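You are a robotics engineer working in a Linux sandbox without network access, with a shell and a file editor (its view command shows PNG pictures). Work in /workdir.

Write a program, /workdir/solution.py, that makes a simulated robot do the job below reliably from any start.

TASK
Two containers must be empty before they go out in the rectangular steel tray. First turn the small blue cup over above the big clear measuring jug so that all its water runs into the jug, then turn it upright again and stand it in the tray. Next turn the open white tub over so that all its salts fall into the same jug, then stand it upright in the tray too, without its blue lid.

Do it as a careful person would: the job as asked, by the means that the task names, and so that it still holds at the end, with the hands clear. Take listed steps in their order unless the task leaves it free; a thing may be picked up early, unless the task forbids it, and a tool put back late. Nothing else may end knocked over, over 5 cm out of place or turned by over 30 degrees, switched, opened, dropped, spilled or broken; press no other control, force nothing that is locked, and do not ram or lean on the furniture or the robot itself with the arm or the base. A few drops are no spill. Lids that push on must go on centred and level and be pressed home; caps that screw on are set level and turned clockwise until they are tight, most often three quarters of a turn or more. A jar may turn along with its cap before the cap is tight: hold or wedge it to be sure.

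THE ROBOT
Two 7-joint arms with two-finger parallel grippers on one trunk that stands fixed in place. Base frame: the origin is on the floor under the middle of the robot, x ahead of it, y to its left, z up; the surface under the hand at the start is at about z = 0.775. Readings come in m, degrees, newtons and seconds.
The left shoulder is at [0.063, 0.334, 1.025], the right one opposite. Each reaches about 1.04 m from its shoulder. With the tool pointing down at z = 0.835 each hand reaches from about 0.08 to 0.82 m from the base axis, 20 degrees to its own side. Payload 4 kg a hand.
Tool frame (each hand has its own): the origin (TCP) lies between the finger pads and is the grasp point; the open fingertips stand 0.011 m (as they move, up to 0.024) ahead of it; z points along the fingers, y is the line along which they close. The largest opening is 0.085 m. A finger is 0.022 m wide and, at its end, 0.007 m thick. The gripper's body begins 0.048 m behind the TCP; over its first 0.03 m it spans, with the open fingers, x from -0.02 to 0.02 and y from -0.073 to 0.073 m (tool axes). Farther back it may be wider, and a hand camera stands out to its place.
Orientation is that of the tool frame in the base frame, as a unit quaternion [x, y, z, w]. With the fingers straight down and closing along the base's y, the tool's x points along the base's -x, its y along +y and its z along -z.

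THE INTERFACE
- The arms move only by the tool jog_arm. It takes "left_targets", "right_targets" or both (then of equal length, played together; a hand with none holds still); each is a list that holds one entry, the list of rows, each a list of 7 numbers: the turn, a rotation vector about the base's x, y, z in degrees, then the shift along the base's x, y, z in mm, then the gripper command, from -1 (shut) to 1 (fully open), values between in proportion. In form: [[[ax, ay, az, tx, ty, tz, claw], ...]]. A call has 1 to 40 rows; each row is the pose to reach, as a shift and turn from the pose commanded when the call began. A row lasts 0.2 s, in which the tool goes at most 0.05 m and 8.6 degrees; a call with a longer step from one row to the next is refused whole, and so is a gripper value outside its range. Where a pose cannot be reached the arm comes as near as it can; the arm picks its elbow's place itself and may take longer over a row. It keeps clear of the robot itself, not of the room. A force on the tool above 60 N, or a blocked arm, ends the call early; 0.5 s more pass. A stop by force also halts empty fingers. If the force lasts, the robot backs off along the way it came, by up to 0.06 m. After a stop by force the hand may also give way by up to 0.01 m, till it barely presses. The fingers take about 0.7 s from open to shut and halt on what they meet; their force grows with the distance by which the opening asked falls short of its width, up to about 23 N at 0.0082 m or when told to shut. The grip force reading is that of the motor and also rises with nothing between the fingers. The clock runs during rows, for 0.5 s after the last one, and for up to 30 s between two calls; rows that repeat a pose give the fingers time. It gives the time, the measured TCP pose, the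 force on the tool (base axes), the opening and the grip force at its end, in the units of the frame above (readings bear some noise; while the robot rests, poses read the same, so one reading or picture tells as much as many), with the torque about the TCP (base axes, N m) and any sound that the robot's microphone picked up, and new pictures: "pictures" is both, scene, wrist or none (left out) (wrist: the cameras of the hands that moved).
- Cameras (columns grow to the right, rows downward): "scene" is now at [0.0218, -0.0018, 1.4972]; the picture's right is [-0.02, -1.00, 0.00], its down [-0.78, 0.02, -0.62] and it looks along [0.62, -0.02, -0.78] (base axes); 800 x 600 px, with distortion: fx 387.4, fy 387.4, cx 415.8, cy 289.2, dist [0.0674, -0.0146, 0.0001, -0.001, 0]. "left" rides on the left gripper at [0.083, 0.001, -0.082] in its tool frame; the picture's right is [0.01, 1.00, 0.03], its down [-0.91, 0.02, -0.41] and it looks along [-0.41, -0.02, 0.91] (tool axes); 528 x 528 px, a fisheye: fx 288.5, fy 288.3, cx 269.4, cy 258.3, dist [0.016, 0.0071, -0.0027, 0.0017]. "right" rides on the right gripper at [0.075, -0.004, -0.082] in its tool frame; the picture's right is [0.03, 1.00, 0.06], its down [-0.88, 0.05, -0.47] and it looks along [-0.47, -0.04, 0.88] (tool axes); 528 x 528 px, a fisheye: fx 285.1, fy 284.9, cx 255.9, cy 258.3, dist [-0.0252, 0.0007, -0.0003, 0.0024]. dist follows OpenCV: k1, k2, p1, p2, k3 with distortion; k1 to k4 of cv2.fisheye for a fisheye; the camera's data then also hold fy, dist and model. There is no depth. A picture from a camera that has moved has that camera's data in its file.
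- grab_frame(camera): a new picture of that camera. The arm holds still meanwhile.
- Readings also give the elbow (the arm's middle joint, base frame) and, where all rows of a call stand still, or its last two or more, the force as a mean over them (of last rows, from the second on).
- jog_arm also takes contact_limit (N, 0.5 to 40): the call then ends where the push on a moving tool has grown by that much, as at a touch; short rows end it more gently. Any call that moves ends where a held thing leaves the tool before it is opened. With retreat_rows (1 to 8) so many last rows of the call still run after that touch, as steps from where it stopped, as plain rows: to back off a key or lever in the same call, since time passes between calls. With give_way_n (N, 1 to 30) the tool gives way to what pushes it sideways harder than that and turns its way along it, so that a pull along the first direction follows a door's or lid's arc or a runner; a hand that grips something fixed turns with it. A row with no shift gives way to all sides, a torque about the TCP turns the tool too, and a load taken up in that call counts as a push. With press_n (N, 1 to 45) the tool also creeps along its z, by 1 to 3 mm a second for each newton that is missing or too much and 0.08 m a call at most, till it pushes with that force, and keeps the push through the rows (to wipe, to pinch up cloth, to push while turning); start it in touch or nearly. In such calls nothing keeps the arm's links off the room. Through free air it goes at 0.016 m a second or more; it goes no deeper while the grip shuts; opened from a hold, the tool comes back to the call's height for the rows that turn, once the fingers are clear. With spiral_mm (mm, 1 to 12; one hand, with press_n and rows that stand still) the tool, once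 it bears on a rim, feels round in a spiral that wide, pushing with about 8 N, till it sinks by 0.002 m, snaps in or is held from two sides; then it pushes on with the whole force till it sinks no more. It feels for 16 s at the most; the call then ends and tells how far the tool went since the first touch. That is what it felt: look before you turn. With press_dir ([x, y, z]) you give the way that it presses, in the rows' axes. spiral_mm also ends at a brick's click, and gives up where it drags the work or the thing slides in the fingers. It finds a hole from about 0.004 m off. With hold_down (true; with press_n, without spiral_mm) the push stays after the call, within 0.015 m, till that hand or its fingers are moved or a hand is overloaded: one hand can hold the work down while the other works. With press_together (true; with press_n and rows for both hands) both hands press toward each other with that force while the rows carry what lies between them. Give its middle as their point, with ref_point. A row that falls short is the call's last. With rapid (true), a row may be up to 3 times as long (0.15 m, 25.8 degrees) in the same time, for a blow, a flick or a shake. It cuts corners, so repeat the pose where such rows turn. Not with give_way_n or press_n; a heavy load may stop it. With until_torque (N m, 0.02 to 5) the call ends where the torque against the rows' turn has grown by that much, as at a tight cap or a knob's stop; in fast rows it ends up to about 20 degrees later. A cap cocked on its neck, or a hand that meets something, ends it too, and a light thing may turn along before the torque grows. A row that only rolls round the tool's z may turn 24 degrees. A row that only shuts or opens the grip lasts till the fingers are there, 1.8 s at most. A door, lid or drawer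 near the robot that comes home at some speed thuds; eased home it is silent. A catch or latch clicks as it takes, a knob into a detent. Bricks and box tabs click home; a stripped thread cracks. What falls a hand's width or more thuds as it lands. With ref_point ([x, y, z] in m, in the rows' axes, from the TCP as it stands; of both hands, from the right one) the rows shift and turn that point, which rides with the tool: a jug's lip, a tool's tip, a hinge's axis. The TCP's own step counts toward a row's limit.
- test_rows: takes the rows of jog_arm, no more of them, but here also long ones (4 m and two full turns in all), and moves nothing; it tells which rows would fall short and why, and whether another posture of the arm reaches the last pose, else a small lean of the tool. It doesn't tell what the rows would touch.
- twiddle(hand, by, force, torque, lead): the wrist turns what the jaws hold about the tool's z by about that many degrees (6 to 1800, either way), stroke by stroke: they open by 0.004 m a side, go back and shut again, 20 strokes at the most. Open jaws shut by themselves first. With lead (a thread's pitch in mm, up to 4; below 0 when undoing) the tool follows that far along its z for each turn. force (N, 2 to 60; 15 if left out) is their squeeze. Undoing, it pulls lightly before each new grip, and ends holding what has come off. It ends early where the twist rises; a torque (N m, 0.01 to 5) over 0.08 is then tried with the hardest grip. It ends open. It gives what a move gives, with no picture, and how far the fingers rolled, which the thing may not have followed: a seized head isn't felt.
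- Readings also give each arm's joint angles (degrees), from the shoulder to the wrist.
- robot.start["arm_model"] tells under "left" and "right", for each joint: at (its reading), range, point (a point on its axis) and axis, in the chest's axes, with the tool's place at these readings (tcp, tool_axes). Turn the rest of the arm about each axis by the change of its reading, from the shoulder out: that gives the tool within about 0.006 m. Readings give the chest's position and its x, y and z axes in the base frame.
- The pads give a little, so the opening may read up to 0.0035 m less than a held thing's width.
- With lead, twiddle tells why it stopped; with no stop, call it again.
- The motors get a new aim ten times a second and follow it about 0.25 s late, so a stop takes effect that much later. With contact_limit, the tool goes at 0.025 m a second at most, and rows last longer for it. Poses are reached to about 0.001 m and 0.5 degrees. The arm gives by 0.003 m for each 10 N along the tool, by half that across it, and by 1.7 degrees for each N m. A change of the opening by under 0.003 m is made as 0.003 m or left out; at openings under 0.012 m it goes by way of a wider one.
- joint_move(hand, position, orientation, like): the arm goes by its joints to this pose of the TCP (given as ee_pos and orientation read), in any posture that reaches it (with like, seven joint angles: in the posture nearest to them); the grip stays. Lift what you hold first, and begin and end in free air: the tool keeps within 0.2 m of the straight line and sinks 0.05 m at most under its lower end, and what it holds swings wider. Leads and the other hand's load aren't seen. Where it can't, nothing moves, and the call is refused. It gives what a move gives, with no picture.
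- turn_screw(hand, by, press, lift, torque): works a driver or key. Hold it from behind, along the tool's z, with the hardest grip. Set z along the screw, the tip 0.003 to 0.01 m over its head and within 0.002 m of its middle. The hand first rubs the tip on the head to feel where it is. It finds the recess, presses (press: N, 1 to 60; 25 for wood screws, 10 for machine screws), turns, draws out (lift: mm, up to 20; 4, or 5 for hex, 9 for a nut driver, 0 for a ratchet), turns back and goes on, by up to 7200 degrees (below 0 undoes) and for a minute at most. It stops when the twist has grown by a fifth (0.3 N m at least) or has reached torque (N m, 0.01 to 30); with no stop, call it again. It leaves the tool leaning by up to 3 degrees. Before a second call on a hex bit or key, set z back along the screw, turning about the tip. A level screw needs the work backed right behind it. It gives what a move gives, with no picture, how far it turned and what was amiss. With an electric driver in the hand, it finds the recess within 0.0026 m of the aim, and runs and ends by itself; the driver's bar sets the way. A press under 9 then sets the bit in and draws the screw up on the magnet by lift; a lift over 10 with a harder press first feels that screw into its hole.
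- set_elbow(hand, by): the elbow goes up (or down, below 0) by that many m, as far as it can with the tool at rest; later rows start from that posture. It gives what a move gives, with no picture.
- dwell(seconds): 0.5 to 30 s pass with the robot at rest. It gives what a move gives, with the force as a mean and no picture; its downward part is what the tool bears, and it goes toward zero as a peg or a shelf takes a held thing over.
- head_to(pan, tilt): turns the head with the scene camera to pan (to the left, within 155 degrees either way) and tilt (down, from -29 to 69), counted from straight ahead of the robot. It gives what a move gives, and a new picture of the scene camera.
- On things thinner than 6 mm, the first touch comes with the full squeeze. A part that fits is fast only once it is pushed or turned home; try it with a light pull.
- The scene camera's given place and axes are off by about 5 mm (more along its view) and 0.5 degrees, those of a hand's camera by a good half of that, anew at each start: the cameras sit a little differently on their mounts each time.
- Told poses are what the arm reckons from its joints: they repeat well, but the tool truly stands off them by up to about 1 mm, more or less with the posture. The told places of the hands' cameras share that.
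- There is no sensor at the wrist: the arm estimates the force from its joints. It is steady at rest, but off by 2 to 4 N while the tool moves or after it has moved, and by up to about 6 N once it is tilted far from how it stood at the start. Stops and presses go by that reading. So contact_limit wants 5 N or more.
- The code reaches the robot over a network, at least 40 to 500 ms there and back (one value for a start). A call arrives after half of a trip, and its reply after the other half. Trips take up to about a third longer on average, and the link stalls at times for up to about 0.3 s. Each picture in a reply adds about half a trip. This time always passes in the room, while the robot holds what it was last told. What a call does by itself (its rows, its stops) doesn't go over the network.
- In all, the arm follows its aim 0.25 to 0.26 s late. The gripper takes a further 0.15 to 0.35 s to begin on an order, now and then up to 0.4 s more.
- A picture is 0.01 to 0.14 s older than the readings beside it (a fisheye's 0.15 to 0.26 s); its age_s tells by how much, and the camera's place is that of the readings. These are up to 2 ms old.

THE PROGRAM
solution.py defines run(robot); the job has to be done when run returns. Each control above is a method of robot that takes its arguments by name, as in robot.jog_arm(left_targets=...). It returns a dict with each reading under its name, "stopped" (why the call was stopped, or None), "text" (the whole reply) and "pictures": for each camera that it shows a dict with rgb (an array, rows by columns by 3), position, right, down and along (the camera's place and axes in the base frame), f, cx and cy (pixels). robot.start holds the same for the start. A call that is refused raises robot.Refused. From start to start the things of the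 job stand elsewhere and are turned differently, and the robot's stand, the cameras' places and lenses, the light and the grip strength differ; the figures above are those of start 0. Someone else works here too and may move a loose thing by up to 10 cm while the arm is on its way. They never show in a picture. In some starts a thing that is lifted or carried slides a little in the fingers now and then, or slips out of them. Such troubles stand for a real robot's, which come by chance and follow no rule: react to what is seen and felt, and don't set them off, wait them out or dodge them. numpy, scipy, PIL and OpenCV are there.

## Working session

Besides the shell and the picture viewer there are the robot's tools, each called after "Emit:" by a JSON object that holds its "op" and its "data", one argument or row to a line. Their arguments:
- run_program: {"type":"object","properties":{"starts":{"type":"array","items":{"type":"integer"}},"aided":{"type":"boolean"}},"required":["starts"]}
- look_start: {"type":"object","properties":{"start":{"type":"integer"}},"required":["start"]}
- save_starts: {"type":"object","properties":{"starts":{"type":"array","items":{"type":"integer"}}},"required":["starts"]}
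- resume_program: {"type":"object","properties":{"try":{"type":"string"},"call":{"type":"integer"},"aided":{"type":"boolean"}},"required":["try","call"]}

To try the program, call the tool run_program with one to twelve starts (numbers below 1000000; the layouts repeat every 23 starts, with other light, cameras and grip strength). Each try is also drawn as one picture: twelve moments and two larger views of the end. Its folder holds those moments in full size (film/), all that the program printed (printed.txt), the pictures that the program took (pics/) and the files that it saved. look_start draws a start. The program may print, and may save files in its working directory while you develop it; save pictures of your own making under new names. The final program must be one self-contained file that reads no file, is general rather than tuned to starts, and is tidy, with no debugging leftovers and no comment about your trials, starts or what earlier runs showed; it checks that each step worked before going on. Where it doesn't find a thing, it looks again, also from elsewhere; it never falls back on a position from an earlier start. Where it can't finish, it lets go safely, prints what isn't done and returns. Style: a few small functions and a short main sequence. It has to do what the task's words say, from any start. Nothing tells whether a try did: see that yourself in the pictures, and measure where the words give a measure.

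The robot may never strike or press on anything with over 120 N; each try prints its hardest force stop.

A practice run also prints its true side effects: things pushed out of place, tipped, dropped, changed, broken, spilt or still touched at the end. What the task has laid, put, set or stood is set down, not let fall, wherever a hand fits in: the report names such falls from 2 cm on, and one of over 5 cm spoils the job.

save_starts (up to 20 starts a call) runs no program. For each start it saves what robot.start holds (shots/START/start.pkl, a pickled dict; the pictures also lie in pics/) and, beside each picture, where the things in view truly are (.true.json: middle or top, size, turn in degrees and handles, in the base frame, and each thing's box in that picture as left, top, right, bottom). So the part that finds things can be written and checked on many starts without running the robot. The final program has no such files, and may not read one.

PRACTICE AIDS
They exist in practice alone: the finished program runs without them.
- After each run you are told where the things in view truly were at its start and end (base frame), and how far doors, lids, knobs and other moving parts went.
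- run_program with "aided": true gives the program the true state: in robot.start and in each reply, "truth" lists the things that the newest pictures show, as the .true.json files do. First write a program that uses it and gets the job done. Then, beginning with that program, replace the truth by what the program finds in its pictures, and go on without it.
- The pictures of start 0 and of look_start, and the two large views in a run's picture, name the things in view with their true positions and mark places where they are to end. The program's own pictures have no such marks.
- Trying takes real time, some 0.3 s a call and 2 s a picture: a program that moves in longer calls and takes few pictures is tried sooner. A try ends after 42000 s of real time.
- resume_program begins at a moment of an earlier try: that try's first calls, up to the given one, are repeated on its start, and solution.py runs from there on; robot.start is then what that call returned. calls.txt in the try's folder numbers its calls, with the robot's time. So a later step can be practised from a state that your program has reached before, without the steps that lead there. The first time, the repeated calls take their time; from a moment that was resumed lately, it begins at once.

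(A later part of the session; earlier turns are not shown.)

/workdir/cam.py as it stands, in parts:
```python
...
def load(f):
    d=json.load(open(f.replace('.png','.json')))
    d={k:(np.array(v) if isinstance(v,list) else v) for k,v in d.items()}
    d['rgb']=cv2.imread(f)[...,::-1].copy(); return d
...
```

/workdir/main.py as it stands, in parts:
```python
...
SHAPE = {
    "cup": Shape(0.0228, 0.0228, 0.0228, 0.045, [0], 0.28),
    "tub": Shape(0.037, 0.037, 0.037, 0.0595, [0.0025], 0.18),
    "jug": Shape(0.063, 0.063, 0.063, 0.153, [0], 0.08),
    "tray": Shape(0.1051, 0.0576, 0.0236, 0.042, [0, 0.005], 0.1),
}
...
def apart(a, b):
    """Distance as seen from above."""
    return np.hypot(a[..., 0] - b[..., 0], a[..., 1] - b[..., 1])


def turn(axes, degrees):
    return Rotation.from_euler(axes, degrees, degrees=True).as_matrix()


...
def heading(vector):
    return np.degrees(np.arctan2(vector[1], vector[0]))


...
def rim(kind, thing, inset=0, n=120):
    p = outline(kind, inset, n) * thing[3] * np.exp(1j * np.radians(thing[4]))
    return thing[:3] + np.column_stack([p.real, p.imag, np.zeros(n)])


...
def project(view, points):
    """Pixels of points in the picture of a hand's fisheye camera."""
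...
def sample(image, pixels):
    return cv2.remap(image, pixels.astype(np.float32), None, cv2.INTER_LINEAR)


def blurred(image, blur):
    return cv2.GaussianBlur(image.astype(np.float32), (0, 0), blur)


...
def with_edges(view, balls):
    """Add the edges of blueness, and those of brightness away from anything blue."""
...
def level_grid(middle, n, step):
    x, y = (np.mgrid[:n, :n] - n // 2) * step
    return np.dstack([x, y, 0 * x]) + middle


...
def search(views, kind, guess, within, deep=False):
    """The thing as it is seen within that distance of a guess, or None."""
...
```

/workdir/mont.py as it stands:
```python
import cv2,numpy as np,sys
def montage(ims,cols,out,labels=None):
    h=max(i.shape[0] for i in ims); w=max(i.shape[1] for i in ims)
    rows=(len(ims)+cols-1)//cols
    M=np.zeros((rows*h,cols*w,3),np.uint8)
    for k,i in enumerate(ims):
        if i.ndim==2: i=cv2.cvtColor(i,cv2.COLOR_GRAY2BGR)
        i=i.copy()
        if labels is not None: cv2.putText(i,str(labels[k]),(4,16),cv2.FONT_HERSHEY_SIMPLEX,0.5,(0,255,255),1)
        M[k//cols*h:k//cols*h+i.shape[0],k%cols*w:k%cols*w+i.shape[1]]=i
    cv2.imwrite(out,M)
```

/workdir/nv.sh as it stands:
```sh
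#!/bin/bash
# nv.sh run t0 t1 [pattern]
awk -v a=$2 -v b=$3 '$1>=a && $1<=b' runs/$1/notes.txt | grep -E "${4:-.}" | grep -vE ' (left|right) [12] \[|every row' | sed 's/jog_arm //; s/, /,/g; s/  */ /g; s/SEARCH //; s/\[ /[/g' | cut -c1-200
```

```bash
cd /workdir && cat > gs.py <<'EOF'
import sys,glob,re
for f in sorted(glob.glob('runs/%s_start*/notes.txt'%sys.argv[1])):
    L=open(f).read().split('\n'); out=[];ez=9;gf=0
    for i,l in enumerate(L):
        m=re.search(r'E \[.*?, .*?, (.*?)\] (\S+) (\S+)',l)
        if m: ez=min(ez,float(m[1])); gf=float(m[3])
        if 'deep' in l:
            q=re.search(r'(\d\.\d\d)/',l)[1]; e=re.search(r'err \[(.*?)\] tilt (\d+)',l)
            c=re.search(r'CONTENTS (\w+) (\S+) grasp \[(.*?)\]',L[i+1])
            out.append('%s q%s %dN'%(l.split()[2][0],q[1:],gf)+(' c%.3f z%.0f'%(float(c[2]),float(c[3].split()[2])) if c else '')+(' e%.0f t%s'%(float(e[1].split()[2]),e[2]) if e else ''))
    print(f.split('/')[1][9:],'elbow',ez,' | '.join(out).replace('c0.','c.'))
EOF
python3 gs.py 011; ./nv.sh 011_start78 95 110 '#|OPT|test'; ./nv.sh 011_start78 175 240 '#|OPT|test|tray'
```

```text
6 elbow 1.01 c q.29 20N c.051 z5 e-1 t0 | c q.32 21N c.058 z5 e-1 t1 | c q.35 12N c.025 z5 e-10 t6 | c q.35 12N c.031 z8 e-8 t6 | t q.30 42N c.168 z16 e3 t0 | t q.30 42N c.141 z17 e4 t0 | t q.32 43N c.025 z16 e4 t0 | t q.21 42N c.030 z15 e2 t0
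69 elbow 1.24 c q.39 19N c.043 z4 e-2 t0 | c q.34 18N c.050 z4 e-2 t0 | c q.42 14N c.023 z8 e-2 t1 | c q.39 14N c.026 z9 e-1 t1 | t q.27 35N c.138 z16 e2 t0 | t q.28 35N c.140 z15 e2 t0 | t q.25 35N c.026 z14 e-3 t2 | t q.26 35N c.030 z14 e-3 t3
7 elbow 0.86 c q.39 11N c.040 z6 e-2 t0 | c q.35 12N c.054 z6 e-1 t0
70 elbow 0.86 c q.36 11N c.026 z6 e-2 t0 | c q.32 11N c.036 z6 e-1 t0 | c q.32 11N c.026 z6 e-2 t0 | c q.33 11N c.028 z6 e-2 t0 | c q.34 11N c.031 z6 e-2 t0
71 elbow 1.18 c q.35 21N c.040 z7 e-1 t0 | c q.31 20N c.056 z7 e-0 t0 | c q.30 19N c.018 z10 e-3 t6 | c q.29 20N c.033 z12 e-4 t8 | t q.26 38N c.145 z20 e8 t0 | t q.38 38N c.113 z-7 e5 t3 | t q.40 38N c.024 z-6 e7 t1 | t q.31 38N c.028 z-8 e6 t1
72 elbow 1.29 c q.25 20N e-2 t0
73 elbow 0.83 c q.43 13N c.033 z8 e0 t0 | c q.41 13N c.048 z8 e1 t1
74 elbow 1.17 c q.32 17N c.064 z8 e-1 t0 | c q.34 15N c.055 z8 e-2 t2 | c q.42 13N c.029 z10 e-5 t4 | c q.39 13N c.025 z10 e-4 t4 | t q.27 37N c.163 z18 e2 t0 | t q.25 38N c.209 z14 e-3 t3 | t q.25 38N c.035 z14 e-5 t5 | t q.26 37N c.029 z14 e-5 t5
77 elbow 1.19 c q.38 11N c.064 z10 e1 t0 | c q.34 11N c.083 z10 e0 t0 | c q.33 10N c.027 z10 e-0 t0 | c q.39 11N c.049 z10 e-1 t2 | t q.28 23N c.189 z19 e4 t0 | t q.34 23N c.160 z18 e4 t0 | t q.32 22N c.030 z19 e4 t0 | t q.23 22N c.027 z18 e4 t0
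78 elbow 1.18 c q.34 19N c.052 z0 e-2 t0 | c q.39 19N c.080 z0 e-2 t0 | c q.40 18N c.020 z1 e-3 t2 | c q.40 17N c.034 z1 e-2 t2 | t q.30 34N c.149 z10 e2 t0 | t q.26 34N c.162 z10 e2 t1 | t q.26 33N c.032 z10 e1 t1 | t q.24 34N c.028 z13 e4 t1
79 elbow 1.17 c q.32 23N c.055 z10 e-0 t0 | c q.32 23N c.044 z11 e0 t0 | c q.31 23N c.020 z11 e1 t0 | c q.32 22N c.036 z11 e0 t0 | t q.27 43N c.150 z21 e4 t0 | t q.28 43N c.159 z22 e4 t1 | t q.28 44N c.025 z22 e4 t1 | t q.27 44N c.034 z21 e4 t1
80 elbow 1.06 c q.36 25N c.056 z6 e-1 t0 | c q.36 25N c.049 z6 e-1 t0 | c q.34 24N c.021 z6 e-1 t1 | c q.33 25N c.024 z7 e0 t1 | t q.28 44N c.128 z2 e-11 t0 | t q.26 44N c.129 z2 e-10 t0 | t q.26 45N c.043 z-3 e-16 t0 | t q.22 44N c.017 z-7 e-20 t0
 101.3 #49 left 37 [0.5951,0.0142,0.9971] [17,63,12,114,-135,113,2] E [0.42,0.22,1.21] 0.0396 18.4 [-0.4,0.1,2.3] 
 104.0 #50 dwell left 0 [0.595,0.014,0.9971] [17,63,12,114,-135,113,2] E [0.42,0.22,1.21] 0.0396 17.8 [-0.4,0.2,2.3] 
 176.3 #91 left 3 [0.5524,0.0847,0.9198] [-17,34,-36,114,-65,14,112] E [0.28,0.41,1.37] 0.0664 34.2 [-2.2,0.1,0.5] 
 182.8 #97 left 5 [0.6014,0.043,0.9151] [3,35,-16,100,-48,23,91] E [0.3,0.32,1.37] 0.0664 33.8 [-1.3,0.6,-0.9] 
 190.9 #98 left 37 [0.5913,0.0077,0.997] [-5,65,-20,114,57,-90,175] E [0.44,0.37,1.2] 0.0664 33.8 [1.0,-0.2,2.5] 
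 193.7 #99 dwell left 0 [0.5915,0.0078,0.9969] [-5,65,-20,114,57,-90,175] E [0.44,0.37,1.2] 0.0664 33.7 [1.0,-0.2,2.6] 
 203.4 #100 left 40 [0.552,0.0836,0.9212] [33,31,35,116,88,-51,-53] E [0.25,0.21,1.38] 0.0664 33.7 [-1.0,-0.8,-0.2] 
 205.6 OPTIONS left tub tray [('1.22',-126),('1.24',-120),('1.29',-114)]
 210.9 #105 left 17 [0.3076,0.3678,0.8986] [-6,38,35,108,151,-87,3] E [0.32,0.36,1.35] 0.0664 33.8 [-0.5,0.7,1.9] 
 212.1 tray [33] 0.11/0.04 [0.287 0.302 0.753 0.921 11.533] moved [-0.2 -0.9 0. ] err [-2.4 3. 40.7] tilt 0
 215.0 #108 left 4 [0.2829,0.3349,0.8299] [-4,45,33,117,145,-75,10] E [0.36,0.36,1.32] 0.0664 33.8 [-1.1,1.1,2.0] 
 215.0 tray [34] 0.12/0.03 [0.292 0.303 0.753 0.921 11.721] moved [5.1 0.9 0. ] err [2.8 3.9 40.7] tilt 0
 217.5 tray [35] 0.12/0.04 [0.292 0.303 0.753 0.921 11.605] moved [0. 0.1 0. ] err [2.8 4. 40.7] tilt 0
 220.1 #112 left 3 [0.2592,0.2949,0.8194] [-1,44,31,124,141,-69,10] E [0.36,0.34,1.32] 0.0664 33.5 [0.2,-1.0,1.3] 
 228.3 #116 left 22 [0.2595,0.2955,0.7625] [-4,53,27,124,136,-63,16] E [0.4,0.36,1.27] 0.066 33.6 [-0.6,-0.3,2.1] stopped in row 21 (left hand): the force on the tool changed by as much as was asked; 
 229.6 #117 left 4 [0.2597,0.2954,0.7623] [-3,53,27,124,136,-62,16] E [0.4,0.36,1.27] 0.066 33.7 [0.7,0.4,1.5] stopped in row 2 (left hand): the force on the tool changed by as much as was asked; the 
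```

```bash
cd /workdir && cat > dl.py <<'EOF'
import pickle,glob,re
from main import *
class Log:
    def __init__(s,f):
        s.st=int(re.search(r'start(\d+)',f)[1]); L=pickle.load(open(f,'rb')); s.raw={e[1]['id']:e for e in L if e[0]=='view'}
        s.searches=[e[1:] for e in L if e[0]=='search']; s.c={}
    def view(s,i,mask=True):
        if (i,mask) not in s.c:
            w=dict(s.raw[i][1]); w['rgb']=cv2.imdecode(w['png'],1); v=with_edges(w,np.zeros((0,4)))
            if mask: v['grey'][...,2]=v['blue'][...,2]=np.unpackbits(w['clear']).reshape(528,528)
            v['T']=s.raw[i][4]; v['held']=s.raw[i][3]; v['hand']=s.raw[i][2]; s.c[i,mask]=v
        return s.c[i,mask]
def runs(pat):
    for f in sorted(glob.glob('runs/%s/log.pkl'%pat)): yield Log(f)
def crop(v,t,half,n=200):
    im=sample(v['rgb'],project(v,level_grid(t[:3],n,2*half/n)))[...,::-1].astype(float)
    return (im*230/max(1,np.percentile(im,98))).clip(0,255).astype(np.uint8).copy()
def dots(im,kind,t,c,half,n=200,col=(0,0,255)):
    for p in (rim(kind,t)[::10]-c[:3])/half*n/2+n/2: cv2.circle(im,(int(round(p[1])),int(round(p[0]))),1,col,-1)
    return im
EOF
cat > t11.py <<'EOF'
import sys
from dl import *
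from mont import montage
ims=[];lab=[]
for L in runs('011_start*'):
    for ids,kind,guess,within,deep,b,q,t in L.searches:
        if deep and (kind=='cup' and L.st in (6,69,70,71,72,77,79) or kind=='tub' and L.st in (71,74,80,78,6)):
            v=L.view(ids[0]); h=SHAPE[kind].radius*1.4
            ims.append(dots(crop(v,b,h),kind,b,b,h)); lab.append('%d:%d'%(L.st,ids[0]))
montage(ims,9,'v/a.png',lab)
EOF
python3 t11.py; ls runs/011_start78/film
```

```text
00_0s.png
01_20s.png
02_35s.png
03_56s.png
04_73s.png
05_85s.png
06_113s.png
07_127s.png
08_153s.png
09_183s.png
10_204s.png
11_230s.png
```

View /workdir/v/a.png

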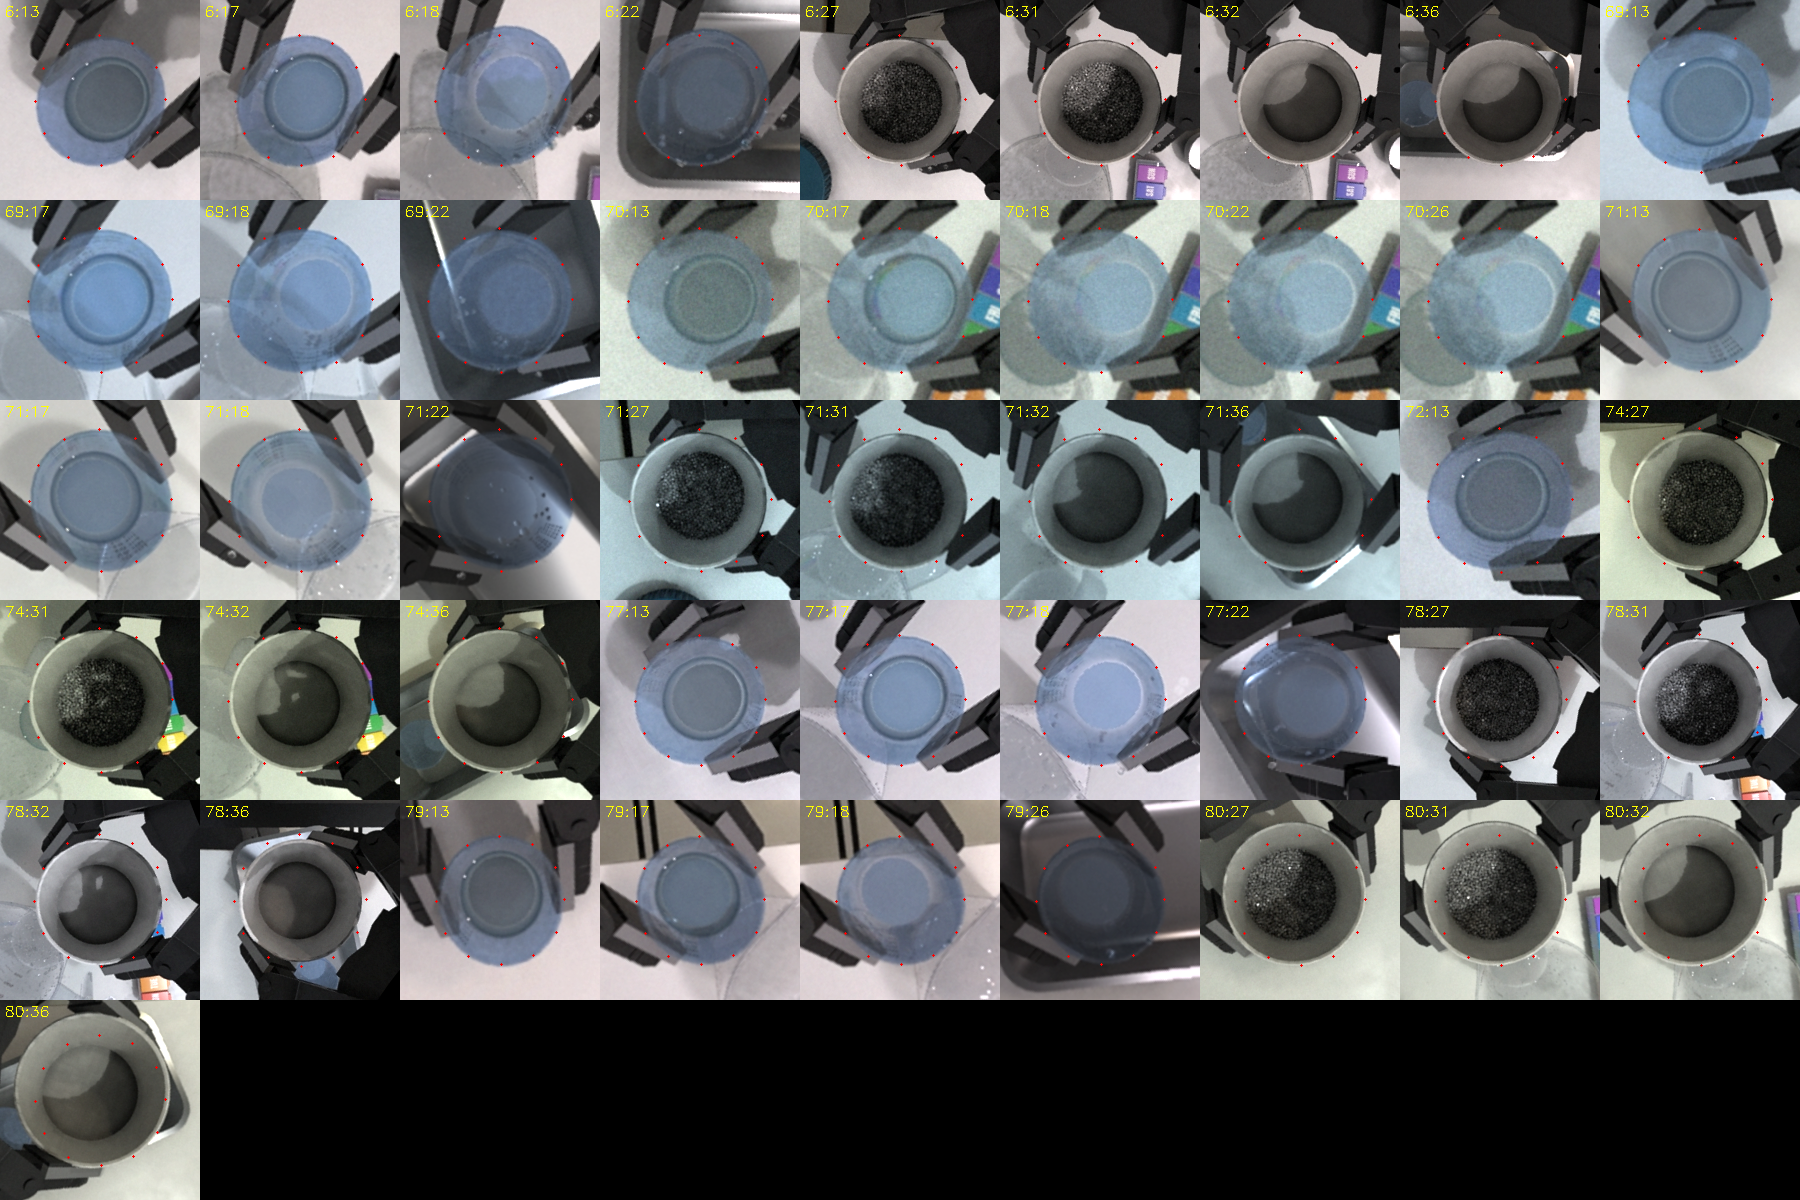

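```bash
cd /workdir && cat > t12.py <<'EOF'
import sys
from dl import *
from mont import montage
ims=[];lab=[]
for a in sys.argv[2:]:
    r,ids=a.split(':'); L=Log('runs/%s/log.pkl'%r)
    for i in map(int,ids.split(',')):
        v=L.view(i); im=v['rgb'][...,::-1].astype(float); im=(im*230/np.percentile(im,98)).clip(0,255).astype(np.uint8).copy()
        for S in L.searches:
            if i in S[0] and len(S[0])<6:
                for p in project(v,rim(S[1],S[5]))[::6]: cv2.circle(im,p.round().astype(int).tolist(),1,(0,0,255),-1)
        ims.append(im); lab.append('%d:%d'%(L.st,i))
montage(ims,int(sys.argv[1]),'v/a.png',lab)
EOF
python3 t12.py 3 011_start78:14,28,32,33,34,23
```

```text
(no output)
```

View /workdir/v/a.png

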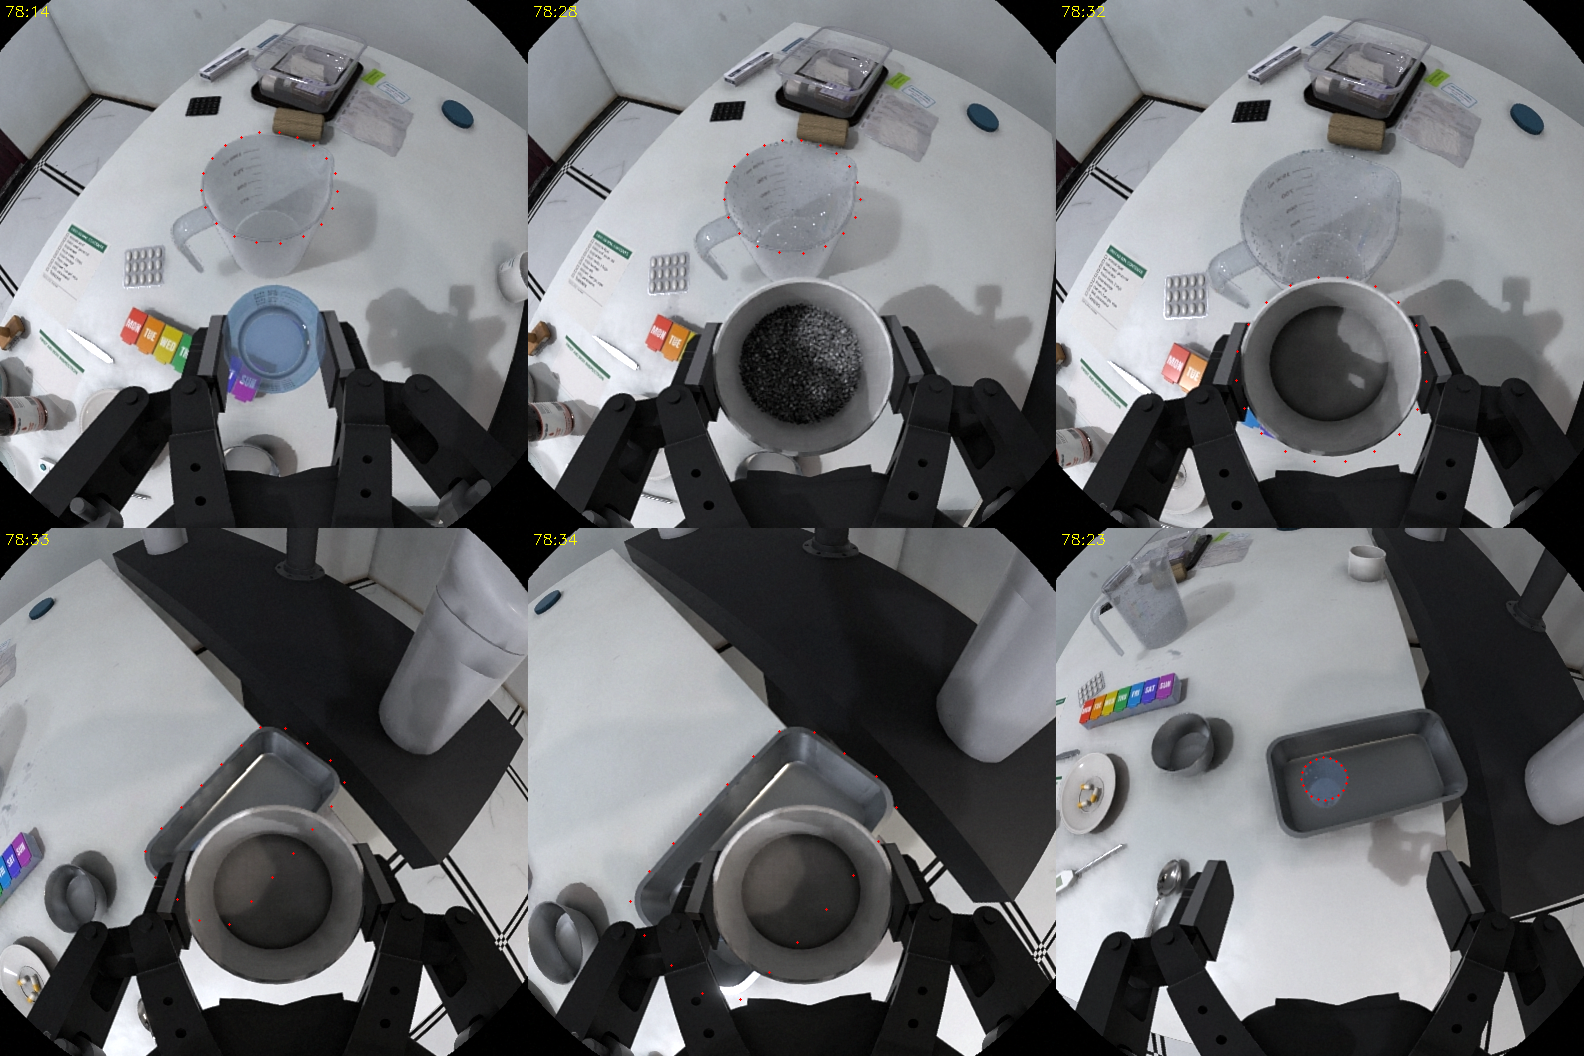

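```bash
cd /workdir && cat > t13.py <<'EOF'
import sys
from dl import *
from mont import montage
ims=[];lab=[]
for a in sys.argv[2:]:
    r,ids=a.split(':'); L=Log('runs/%s/log.pkl'%r)
    J=[S[5] for S in L.searches if S[1]=='jug'][-1]
    for i in map(int,ids.split(',')):
        v=L.view(i); p=project(v,J[:3]); g=np.dstack(np.meshgrid(np.linspace(-150,150,600),np.linspace(-110,130,480)))+p
        gr=v['rgb'].mean(2).astype(np.float32)+3; im=sample(blurred(gr,.6)/blurred(gr,5),g)
        ims.append(((im-1)*900+128).clip(0,255).astype(np.uint8)); lab.append('%d:%d'%(L.st,i))
montage(ims,int(sys.argv[1]),'v/a.png',lab)
EOF
python3 t13.py 3 011_start78:17,31,32 011_start69:17,31,32; cat runs/011_start78/printed.txt | tail -3; grep -n "spil" -r runs/011_start78/calls.txt | head
```

```text
Attempt 1 ended: something is in the way of the hand
Not done
```

View /workdir/v/a.png

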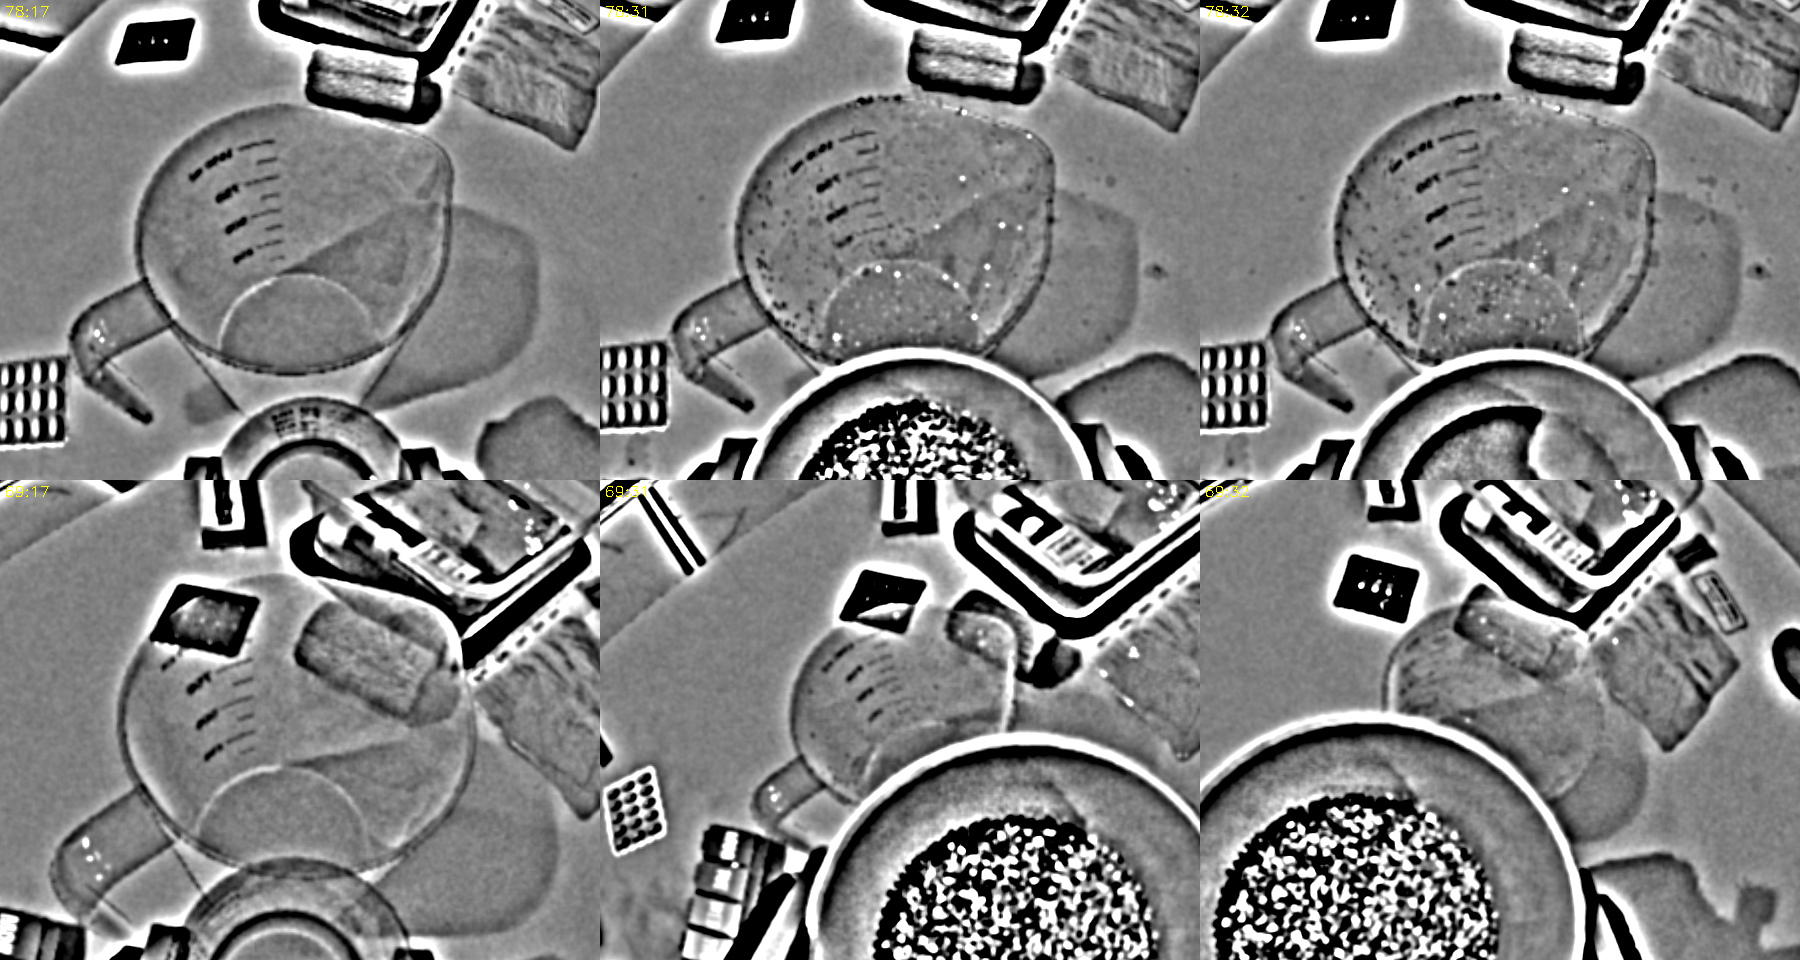

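```bash
cd /workdir; stat -c '%y %n' runs/011_start*/film.png runs/011_start78/pics/0[0-9][05]*.png runs/00[567]_start0/film.png | cut -c12-19,36- | head -24; sed -n '44,56p' runs/011_start78/calls.txt | cut -c1-150; cat drops.py; head -c 300 runs/007_start0/solution.py | head -3; grep -n "^BETA\|^STRIDE\|^BACK" runs/00[567]_start0/solution.py
```

```text
00:00:00 runs/011_start6/film.png
00:00:00 runs/011_start69/film.png
00:00:00 runs/011_start7/film.png
00:00:00 runs/011_start70/film.png
00:00:00 runs/011_start71/film.png
00:00:00 runs/011_start72/film.png
00:00:00 runs/011_start73/film.png
00:00:00 runs/011_start74/film.png
00:00:00 runs/011_start77/film.png
00:00:00 runs/011_start78/film.png
00:00:00 runs/011_start79/film.png
00:00:00 runs/011_start80/film.png
00:00:00 runs/011_start78/pics/000_left.png
00:00:00 runs/011_start78/pics/000_right.png
00:00:00 runs/011_start78/pics/000_scene.png
00:00:00 runs/011_start78/pics/070_left.png
00:00:00 runs/011_start78/pics/075_left.png
00:00:00 runs/011_start78/pics/080_left.png
00:00:00 runs/005_start0/film.png
00:00:00 runs/006_start0/film.png
00:00:00 runs/007_start0/film.png
44 88.4 s jog_arm
45 88.6 s grab_frame
46 90.1 s jog_arm
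47 90.4 s grab_frame
48 93.0 s jog_arm
49 101.3 s jog_arm
50 104.0 s dwell
51 113.0 s jog_arm
52 113.9 s jog_arm
53 115.0 s jog_arm
54 115.3 s grab_frame
55 116.4 s test_rows
56 120.6 s jog_arm
import glob,sys
from mont import *
ims=[]
for d in sys.argv[1:]:
    f=sorted(glob.glob(f'runs/{d}*/pics/*left.png'))[1:]
    a,b=[cv2.imread(x,0).astype(np.float32) for x in (f[0],f[-1])]
    W=np.eye(2,3,dtype=np.float32); m=np.zeros(a.shape,np.uint8); m[:300]=1
    cv2.findTransformECC(a,b,W,cv2.MOTION_AFFINE,(3,50,1e-5),m,3)
    b=cv2.warpAffine(b,W,a.shape,flags=cv2.WARP_INVERSE_MAP|1)
    D=cv2.GaussianBlur(np.log((b+5)/(a+5)),(0,0),0.7); D-=cv2.GaussianBlur(D,(0,0),8)
    ims.append(np.clip(128+1200*D,0,255).astype(np.uint8)[:440])
montage(ims,3,'v/a.png',sys.argv[1:])
import numpy as np, cv2, pickle
from scipy.spatial.transform import Rotation as Rot

runs/005_start0/solution.py:67:BETA=25;BACK=0.01;STRIDE=2
runs/006_start0/solution.py:67:BETA=25;BACK=-0.025;STRIDE=2;print=lambda *a:0
runs/007_start0/solution.py:67:BETA=25;BACK=0.01;STRIDE=1;print=lambda *a:0
```

```bash
cd /workdir && cat > t14.py <<'EOF'
import sys
from dl import *
from mont import montage
ims=[];lab=[]
for L in runs(sys.argv[1]):
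    kind=sys.argv[2]
    # last view before and first view after the pour, same pose
    S=[s for s in L.searches if s[4] and L.raw[s[0][0]][3]==kind]
    J=[s[5] for s in L.searches if s[1]=='jug'][-1]
    ids=[s[0][0] for s in S if apart(L.raw[s[0][0]][1]['tool'][:3,3],J)<.125]
    if len(ids)<2: continue
    a,b=L.view(ids[-2]),L.view(ids[-1])
    if L.st==70: a=L.view(ids[0])
    yaw=heading(a['tool'][:3,2]); z=J[2]-.153*J[3]; c=a['position']+(J[:3]-a['position'])*1.3; c[2]=z
    g=-level_grid([0,0,0],420,.001)[20:360]@turn('Z',yaw).T+c
    A,B=[sample(np.log(blurred(v['rgb'].mean(2)+5,.7)),project(v,g)) for v in (a,b)]
    D=B-A; D-=blurred(D,6)
    ims.append(np.clip(128+1200*D,0,255).astype(np.uint8)); lab.append('%d'%L.st)
montage(ims,4,'v/a.png',lab)
EOF
python3 t14.py '011_start*' cup; for s in 6 69 70 71 74 77 78 79 80; do echo $s $(grep -B1 dwell runs/011_start$s/notes.txt | head -1 | cut -c1-100); done
```

```text
6 103.0 #49 jog_arm left 39 [0.8441, 0.0407, 0.9901] [25, 70, 19, 82, -175, 81, -7] E [0.42, 0.16, 1.
69 90.4 #49 jog_arm left 36 [0.6467, -0.1184, 1.0713] [52, 57, 33, 106, -175, 91, -17] E [0.28, 0.05,
70 89.8 #49 jog_arm left 37 [0.5585, 0.046, 1.0795] [-34, 68, -55, 118, 73, -57, 175] E [0.38, 0.56,
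71 90.2 #50 jog_arm right 37 [0.7466, 0.0574, 1.0678] [39, 60, 28, 95, -171, 85, -16] E [0.35, -0.1,
74 93.2 #50 jog_arm right 37 [0.5441, 0.0246, 1.0816] [-25, 70, -57, 114, 72, -55, 175] E [0.41, -0.5
77 101.0 #49 jog_arm left 36 [0.6507, -0.1561, 0.9849] [44, 66, 15, 97, -174, 93, -2] E [0.34, 0.06, 1
78 101.3 #49 jog_arm left 37 [0.5951, 0.0142, 0.9971] [17, 63, 12, 114, -135, 113, 2] E [0.42, 0.22, 1
79 92.6 #50 jog_arm right 37 [0.6688, 0.0823, 0.9788] [39, 68, 21, 101, -170, 100, -8] E [0.37, -0.09
80 115.4 #50 jog_arm right 39 [0.8762, -0.0716, 0.9907] [19, 70, 9, 77, -175, 76, 1] E [0.44, -0.2, 1.
```

View /workdir/v/a.png

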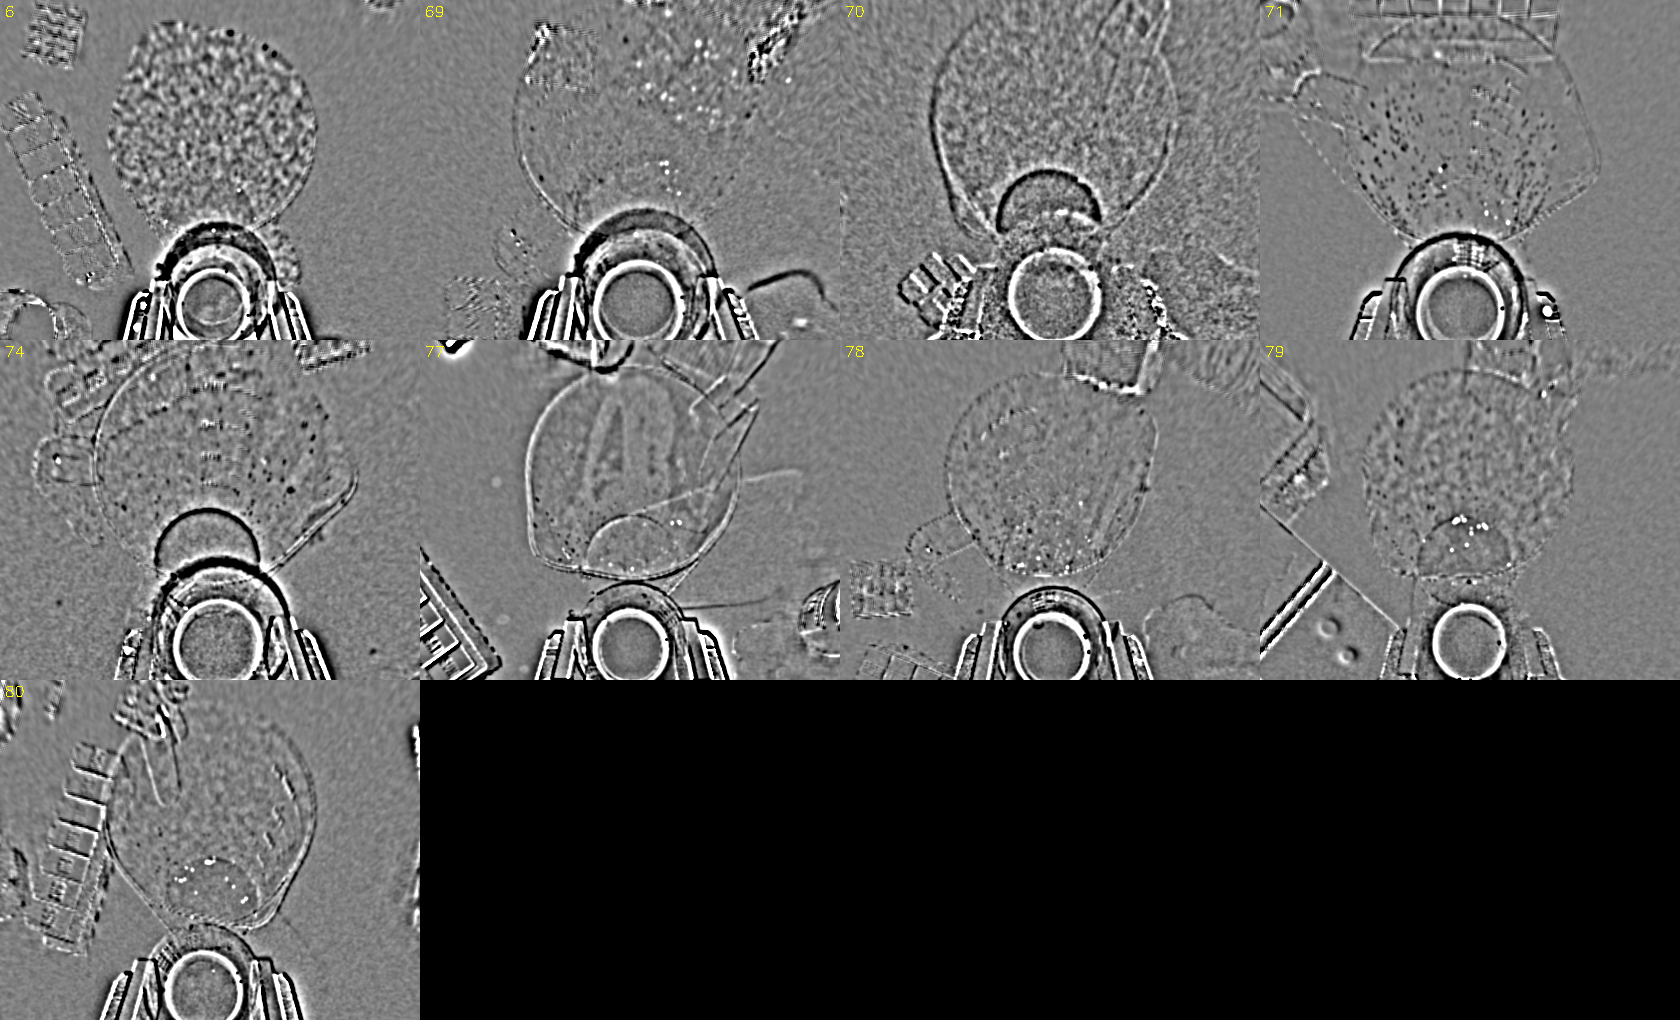

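```bash
cd /workdir && python3 t13.py 3 011_start78:14,18,28; ./nv.sh 011_start78 140 176 '#'
```

```text
 141.6 #69 left 6 [0.3339,0.3241,0.8107] [-57,46,-26,125,-27,42,148] E [0.22,0.58,1.32] 0.0545 0.1 [-1.0,0.4,1.7] 
 145.1 #71 left 6 [0.3335,0.4148,0.8912] [-63,36,-22,112,-20,67,145] E [0.16,0.56,1.36] 0.0853 0.1 [-0.5,-0.2,1.7] 
 151.9 #74 left 22 [0.2436,-0.1099,0.915] [9,35,-44,118,-48,23,112] E [0.3,0.3,1.37] 0.0853 0.0 [-0.7,0.5,2.6] 
 155.4 #77 left 5 [0.2328,-0.1294,0.8094] [10,58,-52,120,-47,0,122] E [0.41,0.27,1.25] 0.0853 0.1 [-0.2,-1.3,2.9] 
 163.4 #82 left 19 [0.2334,-0.1294,0.7549] [9,69,-53,119,-41,-5,124] E [0.45,0.27,1.18] 0.0853 0.0 [-0.6,-0.4,2.5] 
 173.2 #88 left 22 [0.5322,0.1206,0.95] [-22,27,-33,117,-61,23,109] E [0.23,0.41,1.4] 0.0664 33.9 [-1.1,0.7,0.1] 
```

View /workdir/v/a.png

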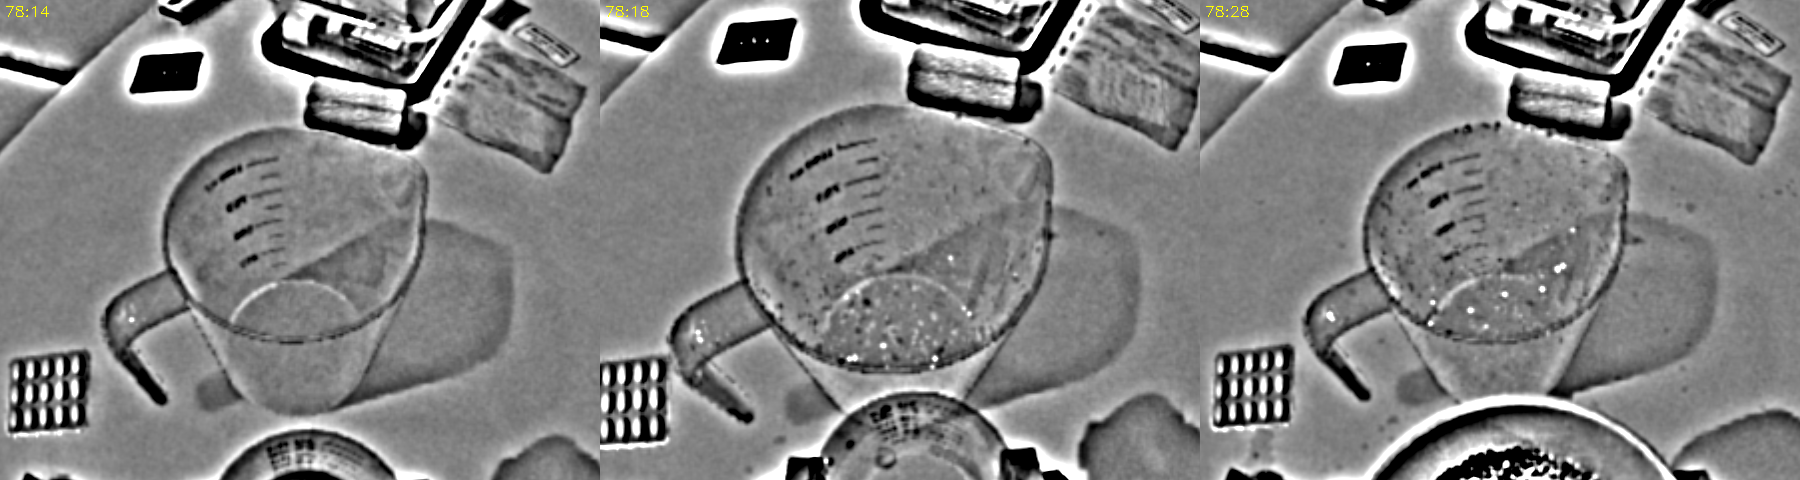

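```bash
cd /workdir && cat > t15.py <<'EOF'
import sys
from dl import *
from mont import montage
ims=[];lab=[]
for L in runs(sys.argv[1]):
    S=[s for s in L.searches if s[1]=='jug' and L.raw[s[0][0]][3]=='tub' and len(s[0])==1]
    if not S: continue
    v=L.view(S[-1][0][0]); J=S[-1][5]; p=project(v,J[:3]); g=np.dstack(np.meshgrid(np.linspace(-150,150,450),np.linspace(-110,130,360)))+p
    gr=v['rgb'].mean(2).astype(np.float32)+3; im=sample(blurred(gr,.6)/blurred(gr,5),g)
    ims.append(((im-1)*900+128).clip(0,255).astype(np.uint8)); lab.append('%d'%(L.st))
montage(ims,4,'v/a.png',lab)
EOF
python3 t15.py '011_start*'
```

```text
(no output)
```

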